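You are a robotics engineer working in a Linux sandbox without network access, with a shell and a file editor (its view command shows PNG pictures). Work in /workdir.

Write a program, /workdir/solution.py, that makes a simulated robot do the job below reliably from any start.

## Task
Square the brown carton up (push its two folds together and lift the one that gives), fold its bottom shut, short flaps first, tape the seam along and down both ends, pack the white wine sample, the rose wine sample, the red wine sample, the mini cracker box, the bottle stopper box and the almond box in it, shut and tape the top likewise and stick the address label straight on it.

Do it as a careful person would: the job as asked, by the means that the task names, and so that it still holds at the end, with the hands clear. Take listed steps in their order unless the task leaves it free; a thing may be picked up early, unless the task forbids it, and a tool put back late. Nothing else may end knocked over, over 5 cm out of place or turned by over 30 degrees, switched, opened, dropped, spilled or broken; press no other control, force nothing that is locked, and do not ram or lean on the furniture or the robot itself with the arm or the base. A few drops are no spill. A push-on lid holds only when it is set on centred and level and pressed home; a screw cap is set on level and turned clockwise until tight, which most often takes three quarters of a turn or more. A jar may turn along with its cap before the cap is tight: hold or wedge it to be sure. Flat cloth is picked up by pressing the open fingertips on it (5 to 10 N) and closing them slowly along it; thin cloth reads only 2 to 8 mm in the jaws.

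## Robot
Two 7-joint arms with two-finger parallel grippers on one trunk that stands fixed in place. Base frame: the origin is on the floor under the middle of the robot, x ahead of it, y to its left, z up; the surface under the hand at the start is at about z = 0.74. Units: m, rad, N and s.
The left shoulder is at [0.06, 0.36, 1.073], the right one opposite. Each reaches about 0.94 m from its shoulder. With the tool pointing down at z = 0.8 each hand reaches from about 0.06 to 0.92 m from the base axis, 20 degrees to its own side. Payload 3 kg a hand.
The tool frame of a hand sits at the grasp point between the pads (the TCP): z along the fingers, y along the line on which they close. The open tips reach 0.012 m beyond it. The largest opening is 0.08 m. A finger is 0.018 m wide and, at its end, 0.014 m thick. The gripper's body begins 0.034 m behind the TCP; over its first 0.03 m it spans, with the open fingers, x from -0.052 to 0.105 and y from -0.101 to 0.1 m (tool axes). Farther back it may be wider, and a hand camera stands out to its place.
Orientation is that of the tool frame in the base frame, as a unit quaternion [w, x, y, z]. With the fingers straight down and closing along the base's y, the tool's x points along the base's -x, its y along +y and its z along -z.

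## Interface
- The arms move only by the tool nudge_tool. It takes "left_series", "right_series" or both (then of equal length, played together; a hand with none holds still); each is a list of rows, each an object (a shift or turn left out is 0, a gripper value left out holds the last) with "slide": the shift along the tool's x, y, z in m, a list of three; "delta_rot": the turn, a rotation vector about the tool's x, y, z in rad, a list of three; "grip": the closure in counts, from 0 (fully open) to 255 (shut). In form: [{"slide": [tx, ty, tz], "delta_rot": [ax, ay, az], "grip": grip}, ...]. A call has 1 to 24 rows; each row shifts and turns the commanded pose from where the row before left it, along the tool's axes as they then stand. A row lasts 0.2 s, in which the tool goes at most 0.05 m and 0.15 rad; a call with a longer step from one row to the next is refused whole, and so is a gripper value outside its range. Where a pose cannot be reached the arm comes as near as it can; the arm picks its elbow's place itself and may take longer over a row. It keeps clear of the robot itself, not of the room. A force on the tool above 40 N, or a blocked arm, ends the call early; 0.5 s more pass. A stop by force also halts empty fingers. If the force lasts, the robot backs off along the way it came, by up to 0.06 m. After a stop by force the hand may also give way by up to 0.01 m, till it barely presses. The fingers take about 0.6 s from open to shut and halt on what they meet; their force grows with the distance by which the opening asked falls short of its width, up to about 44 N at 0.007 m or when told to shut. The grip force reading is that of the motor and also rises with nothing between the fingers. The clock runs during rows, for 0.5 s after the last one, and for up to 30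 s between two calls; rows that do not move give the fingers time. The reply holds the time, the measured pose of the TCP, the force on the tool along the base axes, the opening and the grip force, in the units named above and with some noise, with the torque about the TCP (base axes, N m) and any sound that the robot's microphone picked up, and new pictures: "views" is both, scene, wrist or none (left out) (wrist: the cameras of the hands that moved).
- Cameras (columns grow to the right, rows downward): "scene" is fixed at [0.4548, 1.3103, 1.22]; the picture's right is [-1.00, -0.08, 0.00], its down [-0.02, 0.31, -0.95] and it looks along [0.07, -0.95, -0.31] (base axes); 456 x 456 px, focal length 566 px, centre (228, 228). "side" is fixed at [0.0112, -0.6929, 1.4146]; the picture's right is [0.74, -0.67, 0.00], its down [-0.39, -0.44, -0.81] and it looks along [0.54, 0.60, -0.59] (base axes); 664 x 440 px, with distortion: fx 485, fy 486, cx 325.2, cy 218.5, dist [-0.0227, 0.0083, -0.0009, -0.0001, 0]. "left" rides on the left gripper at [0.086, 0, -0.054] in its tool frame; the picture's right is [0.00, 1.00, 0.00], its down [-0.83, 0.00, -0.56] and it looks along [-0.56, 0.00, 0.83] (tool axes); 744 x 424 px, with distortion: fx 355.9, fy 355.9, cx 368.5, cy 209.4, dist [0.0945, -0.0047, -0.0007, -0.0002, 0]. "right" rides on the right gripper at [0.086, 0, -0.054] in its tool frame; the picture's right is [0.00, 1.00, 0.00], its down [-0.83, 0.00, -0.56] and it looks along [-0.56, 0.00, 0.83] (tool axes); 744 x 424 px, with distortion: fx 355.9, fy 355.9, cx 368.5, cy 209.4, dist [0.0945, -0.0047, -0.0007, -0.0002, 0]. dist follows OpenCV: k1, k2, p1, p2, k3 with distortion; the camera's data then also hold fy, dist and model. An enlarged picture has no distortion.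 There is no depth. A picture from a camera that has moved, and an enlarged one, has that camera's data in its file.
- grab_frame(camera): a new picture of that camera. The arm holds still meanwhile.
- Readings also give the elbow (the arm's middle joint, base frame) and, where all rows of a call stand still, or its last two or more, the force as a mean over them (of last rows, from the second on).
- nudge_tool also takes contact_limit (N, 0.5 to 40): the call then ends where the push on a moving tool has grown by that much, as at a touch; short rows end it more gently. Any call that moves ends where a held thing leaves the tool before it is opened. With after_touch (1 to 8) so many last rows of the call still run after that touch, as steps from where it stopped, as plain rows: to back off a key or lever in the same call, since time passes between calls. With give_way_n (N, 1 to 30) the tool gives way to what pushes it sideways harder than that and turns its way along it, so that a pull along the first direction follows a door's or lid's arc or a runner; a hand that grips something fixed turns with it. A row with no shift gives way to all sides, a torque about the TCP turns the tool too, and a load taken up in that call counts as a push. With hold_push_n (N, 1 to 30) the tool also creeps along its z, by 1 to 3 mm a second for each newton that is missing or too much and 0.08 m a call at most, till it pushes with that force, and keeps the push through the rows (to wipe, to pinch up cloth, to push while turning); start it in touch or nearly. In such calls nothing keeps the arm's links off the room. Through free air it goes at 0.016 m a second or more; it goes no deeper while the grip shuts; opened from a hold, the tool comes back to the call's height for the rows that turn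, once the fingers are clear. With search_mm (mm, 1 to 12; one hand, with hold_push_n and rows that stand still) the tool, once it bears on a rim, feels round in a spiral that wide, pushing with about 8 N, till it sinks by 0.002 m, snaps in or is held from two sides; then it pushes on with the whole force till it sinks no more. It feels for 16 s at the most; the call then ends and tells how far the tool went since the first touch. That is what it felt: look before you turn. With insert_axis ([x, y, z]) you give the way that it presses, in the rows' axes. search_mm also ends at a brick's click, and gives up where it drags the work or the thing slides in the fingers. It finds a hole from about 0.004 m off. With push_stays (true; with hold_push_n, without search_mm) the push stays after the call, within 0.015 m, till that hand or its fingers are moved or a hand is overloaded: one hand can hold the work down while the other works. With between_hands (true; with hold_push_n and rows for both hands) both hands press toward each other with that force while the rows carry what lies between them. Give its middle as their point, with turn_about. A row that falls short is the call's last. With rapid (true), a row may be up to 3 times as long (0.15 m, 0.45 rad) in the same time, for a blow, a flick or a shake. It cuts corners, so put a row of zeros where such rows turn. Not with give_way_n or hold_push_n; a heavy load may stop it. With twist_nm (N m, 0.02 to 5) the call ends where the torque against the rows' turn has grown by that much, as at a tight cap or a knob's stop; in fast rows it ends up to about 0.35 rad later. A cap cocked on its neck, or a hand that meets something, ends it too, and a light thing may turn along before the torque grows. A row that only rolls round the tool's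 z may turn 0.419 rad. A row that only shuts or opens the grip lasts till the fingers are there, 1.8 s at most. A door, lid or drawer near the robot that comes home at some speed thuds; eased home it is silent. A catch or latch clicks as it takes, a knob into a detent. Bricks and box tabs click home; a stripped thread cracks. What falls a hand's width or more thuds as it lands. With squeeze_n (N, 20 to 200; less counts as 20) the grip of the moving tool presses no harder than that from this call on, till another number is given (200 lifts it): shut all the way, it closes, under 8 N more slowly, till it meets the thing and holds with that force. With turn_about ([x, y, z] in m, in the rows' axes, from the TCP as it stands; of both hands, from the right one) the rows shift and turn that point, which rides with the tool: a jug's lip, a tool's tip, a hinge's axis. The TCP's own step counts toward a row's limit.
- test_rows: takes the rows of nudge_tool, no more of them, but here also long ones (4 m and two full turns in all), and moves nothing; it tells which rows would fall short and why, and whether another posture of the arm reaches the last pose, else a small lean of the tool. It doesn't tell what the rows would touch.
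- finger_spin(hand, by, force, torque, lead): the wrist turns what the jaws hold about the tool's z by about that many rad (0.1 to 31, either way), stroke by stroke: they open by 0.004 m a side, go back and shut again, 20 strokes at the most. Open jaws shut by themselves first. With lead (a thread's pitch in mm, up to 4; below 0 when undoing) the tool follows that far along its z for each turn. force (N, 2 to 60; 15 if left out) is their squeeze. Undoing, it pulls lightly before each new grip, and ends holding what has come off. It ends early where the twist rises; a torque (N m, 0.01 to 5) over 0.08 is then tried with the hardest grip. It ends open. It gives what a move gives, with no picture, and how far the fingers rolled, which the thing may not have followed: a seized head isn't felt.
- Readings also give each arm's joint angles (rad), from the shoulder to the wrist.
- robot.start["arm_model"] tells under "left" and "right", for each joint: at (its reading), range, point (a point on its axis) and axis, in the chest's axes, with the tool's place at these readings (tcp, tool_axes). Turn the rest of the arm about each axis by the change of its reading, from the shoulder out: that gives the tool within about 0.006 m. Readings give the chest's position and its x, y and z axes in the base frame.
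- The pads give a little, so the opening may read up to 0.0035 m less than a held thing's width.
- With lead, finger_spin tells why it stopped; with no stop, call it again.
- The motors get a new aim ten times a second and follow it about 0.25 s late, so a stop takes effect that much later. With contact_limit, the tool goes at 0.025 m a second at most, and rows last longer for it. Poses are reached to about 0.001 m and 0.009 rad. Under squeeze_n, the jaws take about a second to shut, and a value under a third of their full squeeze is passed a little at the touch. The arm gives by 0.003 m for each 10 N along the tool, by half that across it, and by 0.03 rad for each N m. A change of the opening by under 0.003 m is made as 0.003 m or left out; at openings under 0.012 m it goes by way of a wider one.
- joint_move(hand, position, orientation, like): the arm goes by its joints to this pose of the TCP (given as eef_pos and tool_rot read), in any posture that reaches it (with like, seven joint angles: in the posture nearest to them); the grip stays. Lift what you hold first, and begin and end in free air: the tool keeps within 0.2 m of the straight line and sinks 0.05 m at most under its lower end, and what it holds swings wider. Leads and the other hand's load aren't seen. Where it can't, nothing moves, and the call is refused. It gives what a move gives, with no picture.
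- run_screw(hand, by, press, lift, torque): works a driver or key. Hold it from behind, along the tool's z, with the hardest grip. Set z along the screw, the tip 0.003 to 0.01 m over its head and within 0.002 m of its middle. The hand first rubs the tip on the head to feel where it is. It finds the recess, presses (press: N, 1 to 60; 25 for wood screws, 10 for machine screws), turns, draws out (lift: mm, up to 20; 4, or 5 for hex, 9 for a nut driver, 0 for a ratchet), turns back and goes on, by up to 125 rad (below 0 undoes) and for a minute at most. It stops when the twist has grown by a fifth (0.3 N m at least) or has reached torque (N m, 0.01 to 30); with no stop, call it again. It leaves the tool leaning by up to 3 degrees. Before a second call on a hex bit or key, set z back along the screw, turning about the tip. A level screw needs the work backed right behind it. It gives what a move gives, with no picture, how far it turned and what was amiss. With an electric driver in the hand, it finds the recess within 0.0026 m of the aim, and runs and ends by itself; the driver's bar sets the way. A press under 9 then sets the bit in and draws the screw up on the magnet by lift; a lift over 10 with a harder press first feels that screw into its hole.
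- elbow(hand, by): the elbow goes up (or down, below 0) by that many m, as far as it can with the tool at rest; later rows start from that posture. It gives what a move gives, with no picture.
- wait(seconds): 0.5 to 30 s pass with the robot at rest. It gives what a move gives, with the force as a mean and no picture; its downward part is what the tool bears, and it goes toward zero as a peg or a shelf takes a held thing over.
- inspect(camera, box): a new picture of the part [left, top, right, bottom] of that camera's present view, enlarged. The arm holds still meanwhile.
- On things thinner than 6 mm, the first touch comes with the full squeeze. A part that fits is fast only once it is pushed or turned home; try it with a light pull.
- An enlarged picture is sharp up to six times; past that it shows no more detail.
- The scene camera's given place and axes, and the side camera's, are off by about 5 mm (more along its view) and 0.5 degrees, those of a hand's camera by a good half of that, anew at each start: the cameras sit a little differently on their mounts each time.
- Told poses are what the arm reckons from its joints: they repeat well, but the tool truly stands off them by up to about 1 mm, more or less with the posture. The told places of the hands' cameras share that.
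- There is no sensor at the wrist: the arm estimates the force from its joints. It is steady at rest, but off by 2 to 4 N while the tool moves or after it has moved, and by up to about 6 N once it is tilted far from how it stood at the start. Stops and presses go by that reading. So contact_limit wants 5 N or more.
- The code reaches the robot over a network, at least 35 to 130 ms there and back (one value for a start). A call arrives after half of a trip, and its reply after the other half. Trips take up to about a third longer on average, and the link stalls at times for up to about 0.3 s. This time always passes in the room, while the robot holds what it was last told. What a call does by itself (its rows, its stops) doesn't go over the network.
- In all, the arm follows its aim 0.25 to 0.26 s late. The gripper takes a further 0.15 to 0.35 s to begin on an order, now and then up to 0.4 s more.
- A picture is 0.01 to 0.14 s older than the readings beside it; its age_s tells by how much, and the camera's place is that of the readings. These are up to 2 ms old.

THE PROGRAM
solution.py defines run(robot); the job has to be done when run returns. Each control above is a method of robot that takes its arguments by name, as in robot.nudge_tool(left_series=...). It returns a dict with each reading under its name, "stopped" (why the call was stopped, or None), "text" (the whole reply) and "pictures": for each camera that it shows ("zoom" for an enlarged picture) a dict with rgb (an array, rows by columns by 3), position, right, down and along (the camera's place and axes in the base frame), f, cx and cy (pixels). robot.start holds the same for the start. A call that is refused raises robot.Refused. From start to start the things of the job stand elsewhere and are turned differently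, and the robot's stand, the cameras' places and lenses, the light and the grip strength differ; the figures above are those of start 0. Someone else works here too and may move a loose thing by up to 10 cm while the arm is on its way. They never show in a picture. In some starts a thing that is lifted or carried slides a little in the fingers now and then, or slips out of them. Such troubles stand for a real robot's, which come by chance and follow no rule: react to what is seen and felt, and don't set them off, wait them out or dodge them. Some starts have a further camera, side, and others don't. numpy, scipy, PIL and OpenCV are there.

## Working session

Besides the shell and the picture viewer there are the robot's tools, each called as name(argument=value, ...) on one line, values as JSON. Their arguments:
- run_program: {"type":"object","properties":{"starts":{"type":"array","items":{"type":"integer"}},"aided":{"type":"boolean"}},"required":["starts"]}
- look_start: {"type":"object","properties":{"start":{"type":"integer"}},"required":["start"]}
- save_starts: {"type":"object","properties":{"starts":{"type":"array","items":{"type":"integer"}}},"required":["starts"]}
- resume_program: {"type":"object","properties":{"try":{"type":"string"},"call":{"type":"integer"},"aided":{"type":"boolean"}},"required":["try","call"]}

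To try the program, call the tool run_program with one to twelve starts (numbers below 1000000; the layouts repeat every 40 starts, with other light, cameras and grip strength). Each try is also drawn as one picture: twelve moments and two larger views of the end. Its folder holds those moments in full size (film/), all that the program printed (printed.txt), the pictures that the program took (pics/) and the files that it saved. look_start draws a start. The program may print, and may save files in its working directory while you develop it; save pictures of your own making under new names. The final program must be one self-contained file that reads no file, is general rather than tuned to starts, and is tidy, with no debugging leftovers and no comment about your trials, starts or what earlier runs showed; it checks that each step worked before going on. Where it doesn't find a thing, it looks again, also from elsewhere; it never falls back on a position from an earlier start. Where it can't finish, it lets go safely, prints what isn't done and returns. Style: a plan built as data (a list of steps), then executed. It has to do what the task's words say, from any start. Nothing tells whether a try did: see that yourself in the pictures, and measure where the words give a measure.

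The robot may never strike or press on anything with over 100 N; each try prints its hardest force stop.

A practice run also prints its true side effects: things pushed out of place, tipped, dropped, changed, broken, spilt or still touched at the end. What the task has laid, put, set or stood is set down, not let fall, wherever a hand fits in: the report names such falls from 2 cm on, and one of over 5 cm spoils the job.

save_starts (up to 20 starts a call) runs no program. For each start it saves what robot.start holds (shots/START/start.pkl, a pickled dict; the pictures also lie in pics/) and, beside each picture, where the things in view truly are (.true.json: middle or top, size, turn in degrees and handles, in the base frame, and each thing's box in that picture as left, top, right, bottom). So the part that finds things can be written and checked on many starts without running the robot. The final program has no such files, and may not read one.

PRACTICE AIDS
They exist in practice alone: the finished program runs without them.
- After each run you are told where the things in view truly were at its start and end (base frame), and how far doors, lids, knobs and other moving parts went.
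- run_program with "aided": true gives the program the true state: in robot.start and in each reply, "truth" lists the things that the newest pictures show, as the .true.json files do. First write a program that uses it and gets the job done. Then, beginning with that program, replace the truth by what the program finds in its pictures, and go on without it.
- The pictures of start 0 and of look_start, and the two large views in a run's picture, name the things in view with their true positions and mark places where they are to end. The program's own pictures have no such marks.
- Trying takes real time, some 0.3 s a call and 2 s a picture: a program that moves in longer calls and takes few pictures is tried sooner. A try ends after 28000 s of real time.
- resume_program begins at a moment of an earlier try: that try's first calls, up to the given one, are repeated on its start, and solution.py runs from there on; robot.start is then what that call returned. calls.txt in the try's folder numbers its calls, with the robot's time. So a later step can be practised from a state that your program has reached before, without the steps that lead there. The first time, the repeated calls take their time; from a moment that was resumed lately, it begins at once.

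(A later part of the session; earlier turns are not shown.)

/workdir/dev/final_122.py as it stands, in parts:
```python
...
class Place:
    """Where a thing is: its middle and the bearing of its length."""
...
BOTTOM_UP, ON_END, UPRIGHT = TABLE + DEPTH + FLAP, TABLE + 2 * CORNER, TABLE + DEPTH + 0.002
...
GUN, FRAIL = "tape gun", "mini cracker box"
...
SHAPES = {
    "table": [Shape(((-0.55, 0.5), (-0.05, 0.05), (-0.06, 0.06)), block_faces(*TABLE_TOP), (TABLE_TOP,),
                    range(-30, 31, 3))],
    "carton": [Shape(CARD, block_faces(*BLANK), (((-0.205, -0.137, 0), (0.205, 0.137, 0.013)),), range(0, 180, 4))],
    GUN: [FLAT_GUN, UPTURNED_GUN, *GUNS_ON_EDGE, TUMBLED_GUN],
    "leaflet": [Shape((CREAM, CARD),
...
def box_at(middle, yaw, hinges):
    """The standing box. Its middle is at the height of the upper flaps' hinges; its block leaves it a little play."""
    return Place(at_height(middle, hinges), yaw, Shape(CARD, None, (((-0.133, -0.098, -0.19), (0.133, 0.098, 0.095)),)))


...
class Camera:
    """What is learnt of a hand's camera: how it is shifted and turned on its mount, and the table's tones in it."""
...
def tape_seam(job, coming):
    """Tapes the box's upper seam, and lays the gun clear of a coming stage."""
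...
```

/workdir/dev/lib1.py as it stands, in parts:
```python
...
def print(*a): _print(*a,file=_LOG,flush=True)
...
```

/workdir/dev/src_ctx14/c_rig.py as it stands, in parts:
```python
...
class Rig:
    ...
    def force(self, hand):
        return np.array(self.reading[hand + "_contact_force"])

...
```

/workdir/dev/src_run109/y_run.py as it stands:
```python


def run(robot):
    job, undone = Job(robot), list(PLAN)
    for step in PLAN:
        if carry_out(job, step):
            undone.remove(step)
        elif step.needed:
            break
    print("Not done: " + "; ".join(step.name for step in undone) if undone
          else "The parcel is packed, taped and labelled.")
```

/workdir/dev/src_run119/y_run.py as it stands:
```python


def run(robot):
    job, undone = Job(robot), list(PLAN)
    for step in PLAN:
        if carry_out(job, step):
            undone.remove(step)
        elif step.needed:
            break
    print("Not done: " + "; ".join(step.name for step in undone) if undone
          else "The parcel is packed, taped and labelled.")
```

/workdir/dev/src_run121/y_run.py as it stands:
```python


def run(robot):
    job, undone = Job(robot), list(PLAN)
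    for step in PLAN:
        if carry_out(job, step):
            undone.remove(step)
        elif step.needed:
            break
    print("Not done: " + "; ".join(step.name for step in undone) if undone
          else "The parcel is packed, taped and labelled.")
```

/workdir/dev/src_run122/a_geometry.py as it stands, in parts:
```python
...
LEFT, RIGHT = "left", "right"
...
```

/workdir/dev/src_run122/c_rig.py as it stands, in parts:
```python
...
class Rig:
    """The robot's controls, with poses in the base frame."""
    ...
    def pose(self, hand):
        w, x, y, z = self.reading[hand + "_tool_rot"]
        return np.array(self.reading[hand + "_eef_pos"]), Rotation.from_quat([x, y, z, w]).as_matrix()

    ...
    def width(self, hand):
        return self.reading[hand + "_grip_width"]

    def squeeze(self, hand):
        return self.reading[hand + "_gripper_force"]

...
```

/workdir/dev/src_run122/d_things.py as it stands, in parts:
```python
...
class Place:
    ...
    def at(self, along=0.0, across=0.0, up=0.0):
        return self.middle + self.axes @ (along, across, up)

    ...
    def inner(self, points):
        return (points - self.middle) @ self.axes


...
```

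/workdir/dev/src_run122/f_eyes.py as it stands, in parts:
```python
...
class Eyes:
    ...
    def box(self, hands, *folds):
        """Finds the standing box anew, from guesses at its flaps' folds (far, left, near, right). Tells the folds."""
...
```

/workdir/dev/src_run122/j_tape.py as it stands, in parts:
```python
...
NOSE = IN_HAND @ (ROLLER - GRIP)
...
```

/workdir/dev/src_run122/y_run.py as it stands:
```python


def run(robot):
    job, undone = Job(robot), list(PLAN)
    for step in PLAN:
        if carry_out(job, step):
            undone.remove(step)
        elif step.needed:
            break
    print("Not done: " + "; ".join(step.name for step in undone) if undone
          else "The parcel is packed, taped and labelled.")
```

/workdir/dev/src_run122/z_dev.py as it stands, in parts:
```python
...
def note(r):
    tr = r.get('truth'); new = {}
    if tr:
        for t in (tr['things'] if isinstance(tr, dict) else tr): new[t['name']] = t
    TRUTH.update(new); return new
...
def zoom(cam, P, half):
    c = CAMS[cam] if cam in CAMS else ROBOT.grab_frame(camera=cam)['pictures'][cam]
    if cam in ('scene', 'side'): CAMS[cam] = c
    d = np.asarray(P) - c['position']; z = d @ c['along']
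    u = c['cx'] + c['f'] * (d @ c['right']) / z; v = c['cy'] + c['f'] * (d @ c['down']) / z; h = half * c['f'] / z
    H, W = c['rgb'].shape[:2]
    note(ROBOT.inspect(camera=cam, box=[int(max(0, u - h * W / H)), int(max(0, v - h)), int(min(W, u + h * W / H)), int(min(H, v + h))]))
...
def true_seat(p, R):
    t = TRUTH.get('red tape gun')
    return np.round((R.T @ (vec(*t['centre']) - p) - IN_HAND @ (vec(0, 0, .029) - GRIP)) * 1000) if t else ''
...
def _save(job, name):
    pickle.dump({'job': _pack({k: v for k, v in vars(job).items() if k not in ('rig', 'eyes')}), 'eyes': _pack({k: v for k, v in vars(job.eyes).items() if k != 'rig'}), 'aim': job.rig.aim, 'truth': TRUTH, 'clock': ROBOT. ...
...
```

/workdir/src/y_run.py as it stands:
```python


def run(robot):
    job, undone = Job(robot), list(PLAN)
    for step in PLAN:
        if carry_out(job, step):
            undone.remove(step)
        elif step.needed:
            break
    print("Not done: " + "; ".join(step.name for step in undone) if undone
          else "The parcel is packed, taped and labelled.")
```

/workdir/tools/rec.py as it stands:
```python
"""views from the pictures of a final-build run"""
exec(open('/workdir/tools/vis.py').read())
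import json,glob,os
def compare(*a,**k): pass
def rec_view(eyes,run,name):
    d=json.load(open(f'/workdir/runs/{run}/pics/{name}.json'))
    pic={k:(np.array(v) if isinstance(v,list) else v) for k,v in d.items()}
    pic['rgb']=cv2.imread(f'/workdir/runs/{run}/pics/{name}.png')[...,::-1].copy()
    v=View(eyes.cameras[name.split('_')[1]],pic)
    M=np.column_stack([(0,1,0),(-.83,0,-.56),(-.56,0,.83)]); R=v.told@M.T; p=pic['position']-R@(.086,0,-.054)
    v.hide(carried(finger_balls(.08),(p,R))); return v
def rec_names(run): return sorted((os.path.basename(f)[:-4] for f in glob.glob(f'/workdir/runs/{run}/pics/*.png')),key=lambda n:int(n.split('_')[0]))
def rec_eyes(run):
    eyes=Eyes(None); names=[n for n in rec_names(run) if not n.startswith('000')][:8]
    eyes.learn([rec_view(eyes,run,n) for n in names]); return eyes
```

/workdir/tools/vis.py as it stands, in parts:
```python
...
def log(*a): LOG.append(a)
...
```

View /workdir/view/a.png

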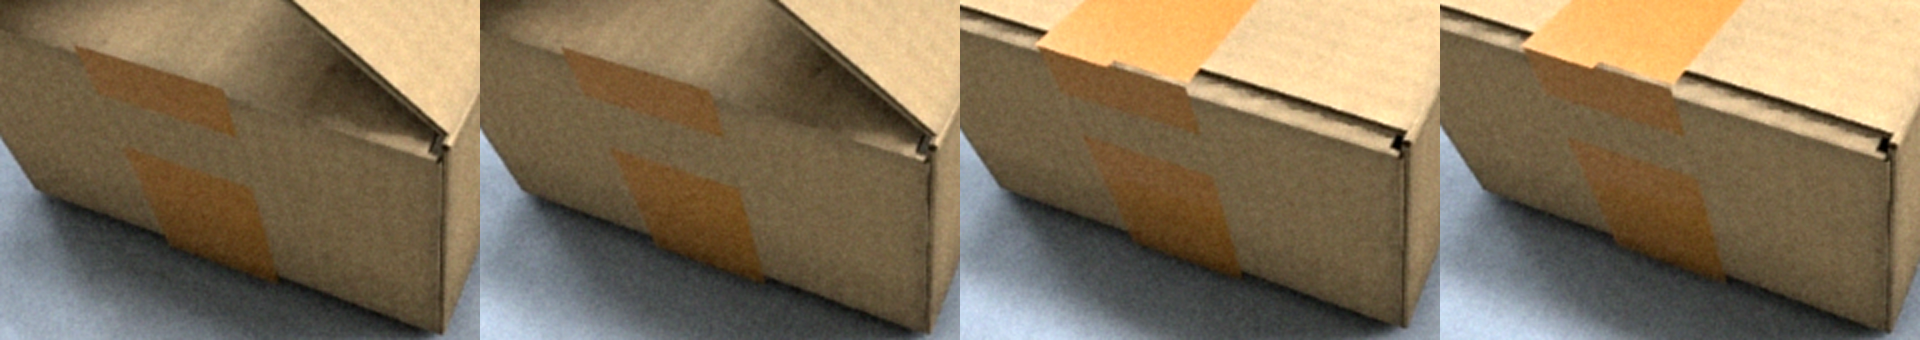

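```bash
cd /workdir; cat src/z_dev.py | head -120; cat tools/build.py; ls -t dev exp 2>/dev/null | head -12; tail -40 runs/120*/solution.py
```

```text
import sys, pickle, base64, traceback, time
np.set_printoptions(precision=4, suppress=True, linewidth=200)
_LOG = open('log.txt', 'w'); TRUTH = {}; ROBOT = None
def log(*a): print(*a, file=_LOG, flush=True)
def note(r):
    tr = r.get('truth'); new = {}
    if tr:
        for t in (tr['things'] if isinstance(tr, dict) else tr): new[t['name']] = t
    TRUTH.update(new); return new
def peek(cam, show=True):
    new = note(ROBOT.grab_frame(camera=cam)); c = new.get('brown carton', {})
    if show: log('   PEEK', cam, c.get('centre'), c.get('yaw'), c.get('tilt'), ' '.join('%s=%.0f' % (''.join(w[0] for w in n.split()[2:]), t['now']) for n, t in sorted(new.items()) if 'now' in t and abs(t['now']) > 0.6 and 'left wall' not in n and 'back wall' not in n))
def zoom(cam, P, half):
    c = CAMS[cam] if cam in CAMS else ROBOT.grab_frame(camera=cam)['pictures'][cam]
    if cam in ('scene', 'side'): CAMS[cam] = c
    d = np.asarray(P) - c['position']; z = d @ c['along']
    u = c['cx'] + c['f'] * (d @ c['right']) / z; v = c['cy'] + c['f'] * (d @ c['down']) / z; h = half * c['f'] / z
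    H, W = c['rgb'].shape[:2]
    note(ROBOT.inspect(camera=cam, box=[int(max(0, u - h * W / H)), int(max(0, v - h)), int(min(W, u + h * W / H)), int(min(H, v + h))]))
CAMS = {}
Rig.force = lambda self, hand: np.array(self.reading[hand + "_contact_force"])
_call = Rig.call
def _logged(self, control, **a):
    aim = dict(self.aim); s = _call(self, control, **a); r = self.reading
    heard = [x for x in r['text'].split('\n') if 'heard' in x]
    for h in HANDS:
        if h + '_series' in a or a.get('hand') == h or np.linalg.norm(self.force(h)) > 7:
            p, R = self.pose(h); e = apart((p, R), aim[h])[1]; F = self.force(h); jm = control == 'joint_move' and a['hand'] == h
            loud = jm or s or heard or np.linalg.norm(F) > 7 or e > 0.025 or np.linalg.norm(p - aim[h][0]) > 0.004
            log('%s%.1f' % (' ' if loud else '.', r['clock']), h[0], np.round(p, 3), *(('jm', np.round(self.joints(h), 2)) if jm else ('e', np.round((p - aim[h][0]) * 1000).astype(int), '%.2f' % e, 'F', np.round(F).astype(int), 'w%.3f' % self.width(h), np.round(self.joints(h), 2) if e > 0.05 else '')), (s or '')[:70].replace('stopped in ', ''), *[x[:60] for x in heard])
    return s
Rig.call = _logged
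_N = [0]; STEP = ['']
def keep(eyes, hand, r):
    new = note(r); pic = dict(r['pictures'][hand]); pic['rgb'] = cv2.imencode('.png', pic['rgb'])[1]; _N[0] += 1
    pickle.dump(dict(hand=hand, tag=STEP[0], pic=pic, truth=dict(TRUTH), cams=_pack(eyes.cameras), places=_pack(eyes.places), reading={k: v for k, v in eyes.rig.reading.items() if k.startswith(('left', 'right', 'clock'))}), open('view%03d_%s_%s.pkl' % (_N[0], STEP[0], hand[0]), 'wb'))
def compare(name, place, least=0):
    try:
        per = 180; extra = ''
        if name == 'box':
            end = 'bottom' if place.middle[2] > 0.88 else 'top'
            P = [vec(*TRUTH['brown carton %s %s flap' % (s, end)]['pivot']) for s in ('front', 'back')]
            t = Place((P[0] + P[1]) / 2, bearing(TRUTH['brown carton front %s flap' % end]['axis']))
            extra = ' '.join('%s%.0f' % (s[0], TRUTH['brown carton %s %s flap' % (s, end)]['now']) for s in ('left', 'right', 'front', 'back')) + ' w%.0f z%.3f' % (TRUTH['brown carton right wall']['now'], t.middle[2])
        else:
            q = TRUTH[{'carton': 'brown carton', 'tube': 'brown carton', GUN: 'red tape gun', 'label': 'address label', 'leaflet': 'carton leaflet'}.get(name, name)]
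            t = Place(vec(*q['centre']), q['yaw']); extra = ('tilt %d' % q['tilt'] if q['tilt'] else '') + (' shape%d' % SHAPES[name].index(place.shape) if place.shape in SHAPES.get(name, [0])[1:] else '')
            if name == 'carton': t.middle = t.at(0.085); per = 360
            if name == 'tube': a = TRUTH['brown carton right wall']['now']; t.middle = t.at(0.17 * cos(a)); extra = 'angle %.0f' % a
            if name == 'leaflet': t.middle = t.at(0, -0.092)
            if name in ('label', 'leaflet'): t.yaw += 90
        d = (place.middle - t.middle)[:2]
        if np.linalg.norm(d) >= least: log('    CMP', name, np.round(place.middle[:2], 3), '%.0f' % place.yaw, 'err', np.round(d * 1000).astype(int), '%.1f' % wrap(place.yaw - t.yaw, per), extra)
    except KeyError: pass
def packed(item):
    box = JOB.box; out = []
    for i in ITEMS[:ITEMS.index(item) + 1]:
        if t := TRUTH.get(i.name): c = box.inner(vec(*t['centre'])); out.append('%s %d,%d,%d y%d t%d' % (i.name[:3], c[0] * 1000, c[1] * 1000, t['centre'][2] * 1000 - 740, wrap(t['yaw'] - box.yaw - 90, 180), t['tilt']))
    log('    IN', ' | '.join(out))
def true_seat(p, R):
    t = TRUTH.get('red tape gun')
    return np.round((R.T @ (vec(*t['centre']) - p) - IN_HAND @ (vec(0, 0, .029) - GRIP)) * 1000) if t else ''
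def tape_pictures(box):
    if ZOOMS:
        zoom('scene', box.at(0, 0, -0.02), 0.17)
def label_report(box):
    if t := TRUTH.get('address label'): log('    LABEL', np.round(box.inner(vec(*t['centre'])) * 1000), 'yaw %.1f tilt %s' % (wrap(t['yaw'] + 90 - box.yaw, 180), t['tilt']))
_suppress = suppress
class suppress(_suppress):
    def __exit__(self, t, e, tb):
        if e: log('SUPPRESSED', str(e)[:90], ' '.join(f.name for f in traceback.extract_tb(tb)))
        return super().__exit__(t, e, tb)
ZOOMS = True; _T = [0]
def trouble(job):
    log('TROUBLE %s @%s' % (str(sys.exc_info()[1])[:110], ' '.join(f.name + ':%d' % f.lineno for f in traceback.extract_tb(sys.exc_info()[2])[1:])))
    _T[0] += 1; _save(job, 't%d' % _T[0])
    if _T[0] > 11: raise KeyboardInterrupt
def _pack(o):
    if isinstance(o, Place): return {'__place': (o.middle, o.yaw, next(((n, i) for n, L in SHAPES.items() for i, s in enumerate(L) if s is o.shape), o.shape and 'box'))}
    if isinstance(o, Camera): return {'__cam': (o.error, o.table)}
    if isinstance(o, tuple) and len(o) == 2 and isinstance(o[1], Hold): return {'__held': (o[0], vars(o[1]))}
    if isinstance(o, dict): return {k: _pack(v) for k, v in o.items()}
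    return o
def _unpack(o):
    if not isinstance(o, dict): return o
    if '__cam' in o: return Camera(*o['__cam'])
    if '__held' in o: h = Hold(**o['__held'][1]); return o['__held'][0], GUN_HOLD if h == GUN_HOLD else h
    if '__seat' in o: return None
    if '__place' in o:
        m, y, s = o['__place']; return box_at(m, y, m[2]) if s == 'box' else Place(m, y, s and SHAPES[s[0]][s[1]])
    return {k: _unpack(v) for k, v in o.items()}
def _save(job, name):
    pickle.dump({'job': _pack({k: v for k, v in vars(job).items() if k not in ('rig', 'eyes')}), 'eyes': _pack({k: v for k, v in vars(job.eyes).items() if k != 'rig'}), 'aim': job.rig.aim, 'truth': TRUTH, 'clock': ROBOT.wait(seconds=0.5)['clock']}, open('state_%s.pkl' % name, 'wb'))
NAMES = 'look room square stand fold tape gun flip pack0 pack1 pack2 pack3 pack4 pack5 fold2 tape2 gun2 label press clear'.split()
def run(robot):
    global ROBOT, JOB
    ROBOT = robot; note(robot.start); JOB = job = Job(robot); first = 0; assert len(NAMES) == len(PLAN)
    CAMS.update({k: v for k, v in robot.start.get('pictures', {}).items() if k in ('scene', 'side')})
    if STATE:
        st = pickle.loads(base64.b64decode(STATE)); first = NAMES.index(FIRST)
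        vars(job).update(_unpack(st['job'])); vars(job.eyes).update(_unpack(st['eyes'])); job.rig.aim = {h: st['aim'][h] if apart(st['aim'][h], job.rig.pose(h))[0] < 0.012 else job.rig.pose(h) for h in HANDS}; TRUTH.update(st['truth'])
        job.gun_home = job.gun_home or job.eyes.places.get(GUN)
        with suppress(Exception): CAMS['side'] = ROBOT.grab_frame(camera='side')['pictures']['side']
    try:
        if EXP:
            job.rig.aim = {h: job.rig.pose(h) for h in HANDS}
            if not exp(job): return
        if STATE and AFTER_TROUBLE: clear_hands(job)
        for name, step in list(zip(NAMES, PLAN))[first:]:
            _save(job, name); STEP[0] = name
            if name == LAST: break
            log('==', name, '%.0f' % job.rig.reading['clock'], time.strftime('%H:%M'))
            if not carry_out(job, step) and step.needed: log('GAVE UP'); break
        else: _save(job, 'end'); log('DONE')
    except KeyboardInterrupt: log('TOO MANY')
    except Exception: log('CRASH', traceback.format_exc()[-700:])
"""build.py [RUN[_startN] STATE [FIRST]] [-l LAST] [-x exp.py]: dev solution.py; prints try and call for resume"""
import sys,glob,base64,pickle,re
a=sys.argv[1:]; last=None
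if '-l' in a: i=a.index('-l'); last=a[i+1]; del a[i:i+2]
exp=''
if '-x' in a: i=a.index('-x'); exp=open(a[i+1]).read(); del a[i:i+2]
src=''.join(open(f).read() for f in sorted(glob.glob('/workdir/src/[a-z]_*.py')) if not f.endswith('y_run.py'))
state=first=None
if a:
    r,_,s=a[0].partition('_')
    d=glob.glob('/workdir/runs/%03d_start%s'%(int(r),s or '*'))[0]; raw=open(glob.glob(f'{d}/**/state_{a[1]}.pkl',recursive=True)[0],'rb').read()
    state=base64.b64encode(raw).decode(); first=a[2] if len(a)>2 else a[1]; clock=pickle.loads(raw)['clock']
    c=[l.split() for l in open(d+'/calls.txt') if re.match(r'\d+ ',l)]
    c=min((x for x in c if x[3]=='wait'),key=lambda x:abs(float(x[1])-clock)); print('try',d.split('/')[-1],'call',c[0],'(dt %.2f)'%(float(c[1])-clock))
open('/workdir/solution.py','w').write(src+exp+f'AFTER_TROUBLE={bool(a and re.match(r"t[0-9]",a[1]))}\nEXP={bool(exp)}\nSTATE={state!r}\nFIRST={first!r}\nLAST={last!r}\n')
compile(open('/workdir/solution.py').read(),'s','exec')
dev:
src_run122
final_122.py
src_run121
final_121.py
e_265.py
src_run119
final_119.py
e_flip.py
e_peek.py
src_run109
final_109.py
NAMES = 'look room square stand fold tape gun flip pack0 pack1 pack2 pack3 pack4 pack5 fold2 tape2 gun2 label press clear'.split()
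def run(robot):
    global ROBOT, JOB
    ROBOT = robot; note(robot.start); JOB = job = Job(robot); first = 0; assert len(NAMES) == len(PLAN)
    CAMS.update({k: v for k, v in robot.start.get('pictures', {}).items() if k in ('scene', 'side')})
    if STATE:
        st = pickle.loads(base64.b64decode(STATE)); first = NAMES.index(FIRST)
        vars(job).update(_unpack(st['job'])); vars(job.eyes).update(_unpack(st['eyes'])); job.rig.aim = {h: st['aim'][h] if apart(st['aim'][h], job.rig.pose(h))[0] < 0.012 else job.rig.pose(h) for h in HANDS}; TRUTH.update(st['truth'])
        job.gun_home = job.gun_home or job.eyes.places.get(GUN)
        with suppress(Exception): CAMS['side'] = ROBOT.grab_frame(camera='side')['pictures']['side']
    try:
        if EXP:
            job.rig.aim = {h: job.rig.pose(h) for h in HANDS}
            if not exp(job): return
        if STATE and AFTER_TROUBLE: clear_hands(job)
        for name, step in list(zip(NAMES, PLAN))[first:]:
            _save(job, name); STEP[0] = name
            if name == LAST: break
            log('==', name, '%.0f' % job.rig.reading['clock'], time.strftime('%H:%M'))
            if not carry_out(job, step) and step.needed: log('GAVE UP'); break
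        else: _save(job, 'end'); log('DONE')
    except KeyboardInterrupt: log('TOO MANY')
    except Exception: log('CRASH', traceback.format_exc()[-700:])

def exp(job):
    places, cams = pickle.loads(base64.b64decode('gASVPAMAAAAAAAB9lCiMBXRhYmxllIwWbnVtcHkuX2NvcmUubXVsdGlhcnJheZSMDF9yZWNvbnN0cnVjdJSTlIwFbnVtcHmUjAduZGFycmF5lJOUSwCFlEMBYpSHlFKUKEsBSwOFlGgFjAVkdHlwZZSTlIwCZjiUiYiHlFKUKEsDjAE8lE5OTkr/////Sv////9LAHSUYolDGB3SZNEVsuk/C0xg5Vwwyb+uR+F6FK7nP5R0lGJoAowGc2NhbGFylJOUaBFDCMDABdiAlRvAlIaUUpSGlIwGY2FydG9ulGgEaAdLAIWUaAmHlFKUKEsBSwOFlGgRiUMYBoGVQ4ts4z+wcmiR7Xy/P2Dl0CLb+eo/lHSUYkr8////hpSMCHRhcGUgZ3VulGgEaAdLAIWUaAmHlFKUKEsBSwOFlGgRiUMY9vWqeSeD4j8oquIVaSTdv65H4XoUruc/lHSUYmgXaBFDCAAAtHtQDRzAlIaUUpSGlIwHbGVhZmxldJRoBGgHSwCFlGgJh5RSlChLAUsDhZRoEYlDGDgjWuGOUe4/THCH4HOLy7+uR+F6FK7nP5R0lGJoF2gRQwggHS1SVcAbwJSGlFKUhpSMBWxhYmVslGgEaAdLAIWUaAmHlFKUKEsBSwOFlGgRiUMY7NWzoTVu4j8pN0pyFZjjv65H4XoUruc/lHSUYmgXaBFDCGDetpSrFxzAlIaUUpSGlHV9lCiMBGxlZnSUaARoB0sAhZRoCYeUUpQoSwFLBoWUaBGJQzALJuVZqflpv0leWUlCeF4/+D+X/e5pIr8lhsH6Gk9dPwrbsM4Z4kq/kyaDjzShgL+UdJRiaARoB0sAhZRoCYeUUpQoSwFLA4WUaA6MAmY0lImIh5RSlChLA2gSTk5OSv////9K/////0sAdJRiiUMMHiCPQEyD2LyYaDK8lHSUYoaUjAVyaWdodJRoBGgHSwCFlGgJh5RSlChLAUsGhZRoEYlDMLHe5BtEaGA/2rtFLhiuSL/p20uWaqtXvwddA+uZelO/bsHWa2ZUeT8wyCvbzY9rv5R0lGJoBGgHSwCFlGgJh5RSlChLAUsDhZRoU4lDDGiZlUDqNCa9qLAPvZR0lGKGlHWGlC4='))
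    job.eyes.places = {n: Place(m, y, SHAPES[n][0]) for n, (m, y) in places.items()}
    job.eyes.cameras = {h: Camera(*c) for h, c in cams.items()}
    job.eyes.places['carton'] = box_at((.607, .123), -4, UPRIGHT); job.spot = box_at((.61, .12), -5, BOTTOM_UP)
    job.gun_home = job.eyes.places[GUN]
    job.eyes.places[GUN] = replace(job.gun_home, middle=vec(.6, -.05, TABLE))
    job.eyes.locate(GUN)
    for name, step in list(zip(NAMES, PLAN))[NAMES.index('tape2'):]:
        _save(job, name); STEP[0] = name; log('==', name, '%.0f' % job.rig.reading['clock'])
        if not carry_out(job, step) and step.needed: log('GAVE UP'); break
AFTER_TROUBLE=False
EXP=True
STATE=None
FIRST=None
LAST=None
```

```bash
cd /workdir; grep -n "elbow" runs/122_start315/calls.txt; sed -n 250,315p runs/122_start315/calls.txt | tr '\n' ';'
```

```text
241:241 486.6 s elbow
349:349 694.0 s elbow
631:631 1236.7 s elbow
725:725 1427.1 s elbow
783:783 1538.5 s elbow
```

```bash
cd /workdir; sed -n 205,250p runs/122_start315/calls.txt | tr '\n' ';'; echo; cat dev/e_265.py | cut -c1-150; sed -n '/    def box(/,/^    def /p' src/f_eyes.py; cat > /tmp/r.py <<'E'
exec(open('/workdir/tools/rec.py').read())
import base64
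e=rec_eyes('122_start315')
b=base64.b64encode(pickle.dumps(({n:(p.middle,p.yaw) for n,p in e.places.items() if n in ('table','tape gun','leaflet','label')},{h:(c.error,c.table) for h,c in e.cameras.items()}))).decode()
open('/workdir/dev/e_315.py','w').write(f'''
def exp(job):
    places, cams = pickle.loads(base64.b64decode({b!r}))
    job.eyes.places = {{n: Place(m, y, SHAPES[n][0]) for n, (m, y) in places.items()}}
    job.eyes.cameras = {{h: Camera(*c) for h, c in cams.items()}}
    job.eyes.places['carton'] = job.spot = box_at((.57, .16), 0, BOTTOM_UP)
    job.gun_home = job.eyes.places[GUN]
    try: tape_seam(job, box_work)
    except Trouble as t: log('TROUBLE', t)
''')
print({h:c.error for h,c in e.cameras.items()})
E
python3 /tmp/r.py
```

```text
205 420.5 s nudge_tool;206 422.2 s nudge_tool;207 425.0 s nudge_tool;208 429.5 s wait;209 432.4 s nudge_tool;210 434.2 s nudge_tool;211 434.2 s grab_frame;212 434.3 s grab_frame;213 436.6 s nudge_tool;214 438.9 s nudge_tool;215 441.4 s nudge_tool;216 444.1 s nudge_tool;217 448.7 s wait;218 450.9 s nudge_tool;219 453.4 s nudge_tool;220 453.4 s grab_frame;221 453.5 s grab_frame;222 453.8 s grab_frame;223 453.9 s grab_frame;224 454.0 s grab_frame;225 454.1 s grab_frame;226 455.4 s nudge_tool;227 458.0 s joint_move;228 459.2 s nudge_tool;229 459.2 s grab_frame;230 460.4 s nudge_tool;231 460.5 s grab_frame;232 462.6 s nudge_tool;233 464.8 s nudge_tool;234 465.9 s nudge_tool;235 467.4 s nudge_tool;236 471.0 s joint_move;237 472.5 s nudge_tool;238 475.1 s nudge_tool;239 480.5 s nudge_tool;240 484.4 s nudge_tool;241 486.6 s elbow;242 486.6 s grab_frame;243 489.8 s nudge_tool;244 489.9 s grab_frame;245 492.3 s nudge_tool;246 495.1 s nudge_tool;247 498.0 s nudge_tool;248 498.1 s grab_frame;249 500.2 s nudge_tool;250 502.4 s nudge_tool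;

def exp(job):
    places, cams = pickle.loads(base64.b64decode('gASVPAMAAAAAAAB9lCiMBXRhYmxllIwWbnVtcHkuX2NvcmUubXVsdGlhcnJheZSMDF9yZWNvbnN0cnVjdJSTlIwFbnVtcHmUjAdu
    job.eyes.places = {n: Place(m, y, SHAPES[n][0]) for n, (m, y) in places.items()}
    job.eyes.cameras = {h: Camera(*c) for h, c in cams.items()}
    job.eyes.places['carton'] = box_at((.607, .123), -4, UPRIGHT); job.spot = box_at((.61, .12), -5, BOTTOM_UP)
    job.gun_home = job.eyes.places[GUN]
    job.eyes.places[GUN] = replace(job.gun_home, middle=vec(.6, -.05, TABLE))
    job.eyes.locate(GUN)
    for name, step in list(zip(NAMES, PLAN))[NAMES.index('tape2'):]:
        _save(job, name); STEP[0] = name; log('==', name, '%.0f' % job.rig.reading['clock'])
        if not carry_out(job, step) and step.needed: log('GAVE UP'); break
    def box(self, hands, *folds):
        """Finds the standing box anew, from guesses at its flaps' folds (far, left, near, right). Tells the folds."""
        box = self.places["carton"]
        hinges = box.middle[2]
        values = self.carton(self.watch(box, *hands), lambda values: box_faces(hinges, values),
                             [vec(*box.middle[:2], box.yaw, 0, *fold) for fold in folds],
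                             vec(0.05, 0.05, 15, 0.2 if hinges == UPRIGHT else 3, 5, 5, 5, 5))
        self.places["carton"] = box_at(values, values[2], hinges)
        compare('box', self.places["carton"])  # dev
        return values[4:]

    def quarters_turned(self):
{'left': array([-0.   ,  0.   , -0.004,  0.   ,  0.004,  0.   ]), 'right': array([-0.003, -0.003, -0.003, -0.005, -0.003, -0.   ])}
```

```bash
cd /workdir; cat >> dev/e_315.py <<'E'
_roll = roll_tape
def roll_tape(job, slid, tipped):
    log('ROLL', slid, tipped, 'squeeze', job.rig.squeeze(RIGHT), 'w', job.rig.width(RIGHT)); _save(job, 'roll')
    mv = Rig.move; n = [0]
    def look():
        rig = job.rig; r = rig.reading
        note(ROBOT.grab_frame(camera='right')); zoom('scene', job.box.at(0.13, 0, 0.03), 0.16)
        g = TRUTH['red tape gun']; p, R = rig.pose(RIGHT); c = TRUTH['brown carton']
        log('   GUN', true_seat(p, R), g['yaw'], g['tilt'], 'nose', np.round(1000 * job.box.inner(p + R @ NOSE), 1), 'w %.4f sq %.1f' % (rig.width(RIGHT), rig.squeeze(RIGHT)), 'F', np.round(rig.force(RIGHT), 1), 'box', c['centre'], c['yaw'], c['tilt'], [x[:60] for x in r['text'].split('\n') if 'heard' in x])
    def move(self, *a, **k):
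        s = mv(self, *a, **k); n[0] += 1
        if n[0] < 7: look()
        return s
    look(); Rig.move = move
    try: _roll(job, slid, tipped)
    finally: Rig.move = mv
E
python3 tools/build.py -x dev/e_315.py
```

```text
(no output)
```

resume_program(try="122_start315", call=219, aided=true)

```text
start 315: the program ran to its end; ended at 614 s after 94 calls; force stops 1, the hardest at 40 N; side effects: none; picture: runs/123_start315/film.png
truly, at the start (base frame, m): brown carton middle [0.572, -0.045, 0.742], turned -87.0 degrees; white wine sample middle [0.621, 0.193, 0.758], turned 141.0 degrees; brown carton inside top [0.528, -0.048, 0.828], turned -87.0 degrees; rose wine sample middle [0.402, 0.02, 0.758], turned 82.0 degrees; red wine sample middle [0.873, 0.085, 0.758], turned 31.0 degrees; mini cracker box middle [0.592, 0.314, 0.757], turned 75.0 degrees; bottle stopper box middle [0.813, -0.053, 0.756], turned -151.0 degrees; almond box middle [0.746, 0.098, 0.755], turned 10.0 degrees; address label middle [0.482, -0.664, 0.815], turned -127.0 degrees; brown carton right bottom flap middle [0.494, -0.255, 0.745], turned to -0.0 degrees (shut 90.0, open 0.0); brown carton back bottom flap middle [0.489, -0.22, 0.752], turned to 0.0 degrees (shut 90.0, open 0.0); brown carton right wall middle [0.584, -0.25, 0.745], turned to 2.0 degrees (shut 90.0, open 0.0); brown carton back wall middle [0.582, -0.215, 0.752], turned to 178.0 degrees (shut 90.0, open 0.0); red tape gun middle [0.505, -0.472, 0.769], turned -17.0 degrees; brown carton back top flap middle [0.676, -0.209, 0.752], turned to 0.0 degrees (shut 90.0, open 0.0); brown carton front bottom flap middle [0.479, -0.05, 0.742], turned to 0.0 degrees (shut 90.0, open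 0.0)
truly, at the end (base frame, m): brown carton middle [0.572, 0.247, 0.876], turned -180.0 degrees; white wine sample middle [0.717, 0.275, 0.758], turned 180.0 degrees; brown carton inside top [0.572, 0.16, 0.921], turned -180.0 degrees; rose wine sample middle [0.49, 0.324, 0.758], turned 90.0 degrees; red wine sample middle [0.819, 0.2, 0.758], turned 0.0 degrees; mini cracker box middle [0.592, 0.314, 0.757], turned 75.0 degrees; bottle stopper box middle [0.769, 0.028, 0.756], turned -151.0 degrees; almond box middle [0.792, 0.124, 0.755], turned 0.0 degrees; address label middle [0.482, -0.664, 0.815], turned -127.0 degrees; brown carton back bottom flap middle [0.572, 0.116, 0.927], turned to 90.1 degrees (shut 90.0, open 0.0); brown carton front bottom flap middle [0.572, 0.204, 0.927], turned to 90.2 degrees (shut 90.0, open 0.0); brown carton back wall middle [0.572, 0.073, 0.876], turned to 90.1 degrees (shut 90.0, open 0.0); brown carton right bottom flap middle [0.493, 0.16, 0.923], turned to 90.0 degrees (shut 90.0, open 0.0); brown carton left bottom flap middle [0.651, 0.16, 0.923], turned to 90.0 degrees (shut 90.0, open 0.0); brown carton right wall middle [0.45, 0.16, 0.876], turned to 89.9 degrees (shut 90.0, open 0.0); brown carton left wall middle [0.694, 0.16, 0.876], turned to 89.9 degrees (shut 90.0, open 0.0)
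truly, parts that move: brown carton right bottom flap turns from 90 (shut) to 0 (open) degrees: -0 at the start, -0.1 to 118.6 on the way, 90 at the end; brown carton back bottom flap turns from 90 (shut) to 0 (open) degrees: 0 at the start, -2.8 to 90.2 on the way, 90.1 at the end; brown carton right wall turns from 90 (shut) to 0 (open) degrees: 2 at the start, 2 to 135 on the way, 89.9 at the end; brown carton back wall turns from 90 (shut) to 0 (open) degrees: 178 at the start, 45 to 178 on the way, 90.1 at the end; brown carton back top flap turns from 90 (shut) to 0 (open) degrees: 0 at the start, 0 to 1 on the way, -0 at the end; brown carton front bottom flap turns from 90 (shut) to 0 (open) degrees: 0 at the start, -1.5 to 90.3 on the way, 90.2 at the end; brown carton left top flap turns from 90 (shut) to 0 (open) degrees: 0 at the start, 0 to 0 on the way, 0 at the end; brown carton left wall turns from 90 (shut) to 0 (open) degrees: 2 at the start, 2 to 113.4 on the way, 89.9 at the end
```

```bash
cd /workdir; f=$(find runs/123_start315 -name log.txt); grep -n "CMP\|handle" $f | cut -c1-150; sed -n '/^ROLL/,/NOTE wall/p' $f | cut -c1-190; grep "tape" $f | cut -c1-150; ls runs/123_start315/pics | grep zoom | grep png
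```

```text
3:    CMP box [0.548 0.146] -7 err [0 0] -0.4 l88 r87 f51 b48 w90 z0.927
6:    CMP box [0.548 0.147] -6 err [0 0] -0.1 l88 r87 f51 b48 w90 z0.927
22:    CMP box [0.571 0.16 ] -0 err [ 1 -1] -0.3 l87 r87 f50 b48 w90 z0.927
30:    CMP tape gun [ 0.505 -0.472] 343 err [0 0] -0.2 
44:    handle -0.0 [-3.6 -0.7 -0.  12.1  0.2] 0.58 [4. 0. 9.]
47:    handle 1.0 [-4.4 -1.   0.4 10.4  0.2] 0.70 [ 3. -1.  8.]
54:    handle 1.0 [-3.7 -0.8  0.4 -0.1 -0.1] 0.86 [ 0. -1.  1.]
103:    handle 8.0 [-11.   -1.1   1.3  -0.5   0.6] 0.81 [-5.  0. -1.]
115:    CMP tape gun [ 0.509 -0.473] 343 err [ -62 -472] -13.3 tilt 89
120:    CMP box [0.572 0.16 ] -0 err [0 0] -0.0 l90 r90 f90 b90 w90 z0.927
ROLL 0.0 0.0 squeeze 19.7 w 0.022
   GUN [ 0. -1.  1.] 80.0 90 nose [159.  -13.9 -87.5] w 0.0220 sq 19.7 F [ 2.2  0.4 -2.5] box [0.57, 0.247, 0.876] 180.0 90 []
 530.8 l [0.551 0.16  0.941] e [0 0 6] 0.01 F [-2 -2 10] w0.079  
 530.8 r [0.736 0.144 1.06 ] e [ 2 -1  1] 0.02 F [ 6  0 -5] w0.023  
   GUN [1. 2. 1.] 11.0 90 nose [121.1  -0.9 -41.7] w 0.0232 sq 20.4 F [ 5.6 -0.3 -4.7] box [0.57, 0.247, 0.876] 180.0 90 []
 533.1 l [0.551 0.16  0.941] e [0 0 6] 0.01 F [-2 -2 11] w0.079   heard: rip
 533.1 r [0.734 0.144 1.06 ] e [ 1 -1  1] 0.02 F [ 5  1 -4] w0.024   heard: rip
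   GUN [-0.  2.  0.] 1.0 90 nose [118.9  -1.3 -41.6] w 0.0236 sq 20.1 F [ 4.9  1.2 -3.9] box [0.57, 0.247, 0.876] 180.0 90 ['heard: rip']
 538.6 l [0.551 0.16  0.941] e [0 0 6] 0.01 F [-2 -2 11] w0.079   heard: rip
 538.6 r [0.694 0.144 1.119] e [ 1 -1  2] 0.01 F [ 3  0 -1] w0.023   heard: rip
 540.0 l [0.551 0.16  0.941] e [0 0 6] 0.01 F [-2 -2 11] w0.079  
.540.0 r [0.7   0.144 1.119] e [ 1 -1  2] 0.02 F [ 6 -1  0] w0.023  
   GUN [-2.  3.  1.] 0.0 90 nose [112.7  -0.7  13.2] w 0.0232 sq 19.8 F [ 5.5 -1.1  0.4] box [0.57, 0.247, 0.876] 180.0 90 []
    lag 12.5
 540.9 l [0.551 0.16  0.941] e [0 0 6] 0.01 F [-3 -2 11] w0.079  
.540.9 r [0.7   0.145 1.12 ] e [ 1 -1  1] 0.02 F [ 5 -1 -3] w0.023  
   GUN [-3.  3.  0.] -1.0 90 nose [112.1  -0.5  13.5] w 0.0232 sq 20.0 F [ 5.1 -1.2 -3.1] box [0.57, 0.247, 0.876] 180.0 90 []
    lag 11.5
 541.8 l [0.551 0.16  0.941] e [0 0 6] 0.01 F [-2 -2 11] w0.079  
.541.8 r [0.7   0.145 1.121] e [ 1 -1  1] 0.01 F [ 5  0 -3] w0.023  
   GUN [-3.  3.  0.] -1.0 90 nose [111.5  -0.4  14.7] w 0.0232 sq 20.4 F [ 4.7 -0.2 -2.6] box [0.57, 0.247, 0.876] 180.0 90 []
    lag 10.8
 542.7 l [0.551 0.16  0.941] e [0 0 6] 0.01 F [-3 -2 11] w0.079  
.542.7 r [0.699 0.145 1.123] e [1 0 2] 0.00 F [ 3 -1 -2] w0.023  
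   GUN [-3.  2.  0.] -1.0 90 nose [109.4  -0.1  17.2] w 0.0232 sq 20.0 F [ 2.7 -0.9 -2. ] box [0.57, 0.247, 0.876] 180.0 90 []
    lag 9.4
 543.6 l [0.551 0.16  0.941] e [0 0 6] 0.01 F [-2 -2 11] w0.079  
.543.6 r [0.699 0.145 1.124] e [ 1 -1  1] 0.01 F [ 3 -1 -2] w0.023  
    lag 6.8
 544.4 l [0.551 0.16  0.941] e [0 0 6] 0.01 F [-2 -2 10] w0.079   heard: rip
 544.4 r [0.698 0.145 1.122] e [0 0 2] 0.01 F [2 0 1] w0.022   heard: rip
    NOTE felt -4.7
.545.7 l [0.55  0.161 0.975] e [-1  1  0] 0.00 F [ 1 -1 -1] w0.080  
.547.4 l [0.521 0.21  1.005] e [ 1 -1  1] 0.00 F [-1 -2  1] w0.080  
.551.5 l [0.55  0.223 0.954] e [0 0 0] 0.00 F [-1  2  0] w0.080  
 553.7 l [0.552 0.224 0.944] e [1 1 4] 0.01 F [-4 -1 12] w0.080  
 558.6 l [0.552 0.223 0.944] e [1 1 4] 0.01 F [-3 -2 11] w0.080   heard: rip, rip, rip, rip
 558.6 r [0.334 0.145 1.085] e [ 0 -2  2] 0.01 F [ 0  0 -2] w0.022   heard: rip, rip, rip, rip
 563.0 l [0.554 0.224 0.944] e [3 1 4] 0.01 F [ 1 -1  9] w0.080   heard: rip
 563.0 r [0.266 0.146 0.994] e [-2 -1  3] 0.01 F [-2  0 -3] w0.022   heard: rip
    lag 2.9
 566.0 l [0.553 0.224 0.944] e [3 1 4] 0.01 F [ 1 -1  9] w0.080   heard: rip, rip
 566.0 r [0.271 0.146 0.958] e [-2 -1  2] 0.01 F [-1  0 -2] w0.023   heard: rip, rip
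    NOTE wall 8 w1.0
    tape gun right -1 0 0 0 0.014
.   find tape gun 0.61 1.00 237 [  0.5047  -0.472  342.7526]
    CMP tape gun [ 0.505 -0.472] 343 err [0 0] -0.2 
.   find tape gun 0.54 1.00 97 [  0.5086  -0.4727 342.6536]
    CMP tape gun [ 0.509 -0.473] 343 err [ -62 -472] -13.3 tilt 89
    tape 1 [18 18 18 20 23 26 31 34 31 29 30 29] [27 24 27 22 23 21 19 18 17 16 17 12  1  1  0]
    tape -1 [53 52 47 44 51 52 44 42 41 38 38 46] [39 38 36 34 32 31 31 29 28 29 27  8  4  3  3]
305_zoom.png
308_zoom.png
311_zoom.png
315_zoom.png
318_zoom.png
321_zoom.png
324_zoom.png
357_zoom.png
```

```bash
cd /workdir; python3 - <<'E'
import cv2,numpy as np
r='/workdir/runs/123_start315/pics/'
ims=[cv2.imread(r+n+'_zoom.png') for n in ('308','311','315')]
cv2.imwrite('/workdir/view/a.png',np.hstack([cv2.resize(i,(500,500)) for i in ims]))
E
sed -n 285,312p runs/123_start315/calls.txt | tr '\n' ';'; head -3 runs/123_start315/calls.txt; sed -n '/    def move(/,/^    def /p;/    def follow(/,/^    def /p;/    def heard(/,/^    def /p;/    def squeeze(/,/^    def /p' src/c_rig.py
```

```text
285 545.7 s nudge_tool;286 547.4 s nudge_tool;287 551.5 s nudge_tool;288 553.7 s nudge_tool;289 558.6 s nudge_tool;290 563.0 s nudge_tool;291 566.0 s nudge_tool;292 570.7 s nudge_tool;293 575.6 s nudge_tool;294 575.7 s grab_frame;295 581.2 s nudge_tool;296 585.5 s nudge_tool;297 587.3 s nudge_tool;298 590.2 s nudge_tool;299 592.1 s nudge_tool;300 594.1 s nudge_tool;301 594.1 s grab_frame;302 597.5 s nudge_tool;303 599.6 s nudge_tool;304 602.2 s joint_move;305 602.2 s grab_frame;306 602.3 s grab_frame;307 605.0 s joint_move;308 605.0 s grab_frame;309 606.9 s joint_move;310 610.3 s joint_move;311 610.3 s grab_frame;312 613.7 s joint_move;1 1.0 s nudge_tool
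2 2.9 s joint_move
3 3.9 s nudge_tool
    def heard(self, sound):
        return bool(re.search(rf"heard:.*\b{sound}\b", self.reading["text"]))

    def width(self, hand):
    def squeeze(self, hand):
        return self.reading[hand + "_gripper_force"]

    def holds(self, hand):
    def follow(self, ways, pace=0.045, swing=0.14, gently=False, pressing=False, touch=None, **options):
        """Takes the hands along {hand: poses} together. With touch (N), tells whether they met something."""
        if touch:
            options["contact_limit"] = touch
        rows = self.stations(ways, pace, swing)
        size = 20 if gently else 24
        for first in range(0, len(rows), size):
            part = rows[first:first + size]
            if gently:
                part = self.eased(part)
            series = {hand + "_series": self.series(hand, [row[hand] for row in part]) for hand in ways}
            stopped = self.call("nudge_tool", **series, **options)
            if stopped and touch and "as much as was asked" in stopped:
                return True
            if stopped:
                raise Trouble(stopped)
            for hand in ways:
                distance, angle = apart(self.pose(hand), self.aim[hand])
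                short = (distance > 0.016 or angle > 0.07 + 0.04 * pressing) and "hold_push_n" not in options
                if short or not (pressing or touch):
                    self.aim[hand] = self.pose(hand)
                if short:
                    raise Trouble(f"the {hand} hand fell short by {distance:.3f} m and {angle:.2f} rad")
        return False

    def eased(self, rows):
    def move(self, hand, *poses, **options):
        return self.follow({hand: poses}, **options)

    def shift(self, hand, *shifts, **options):
```

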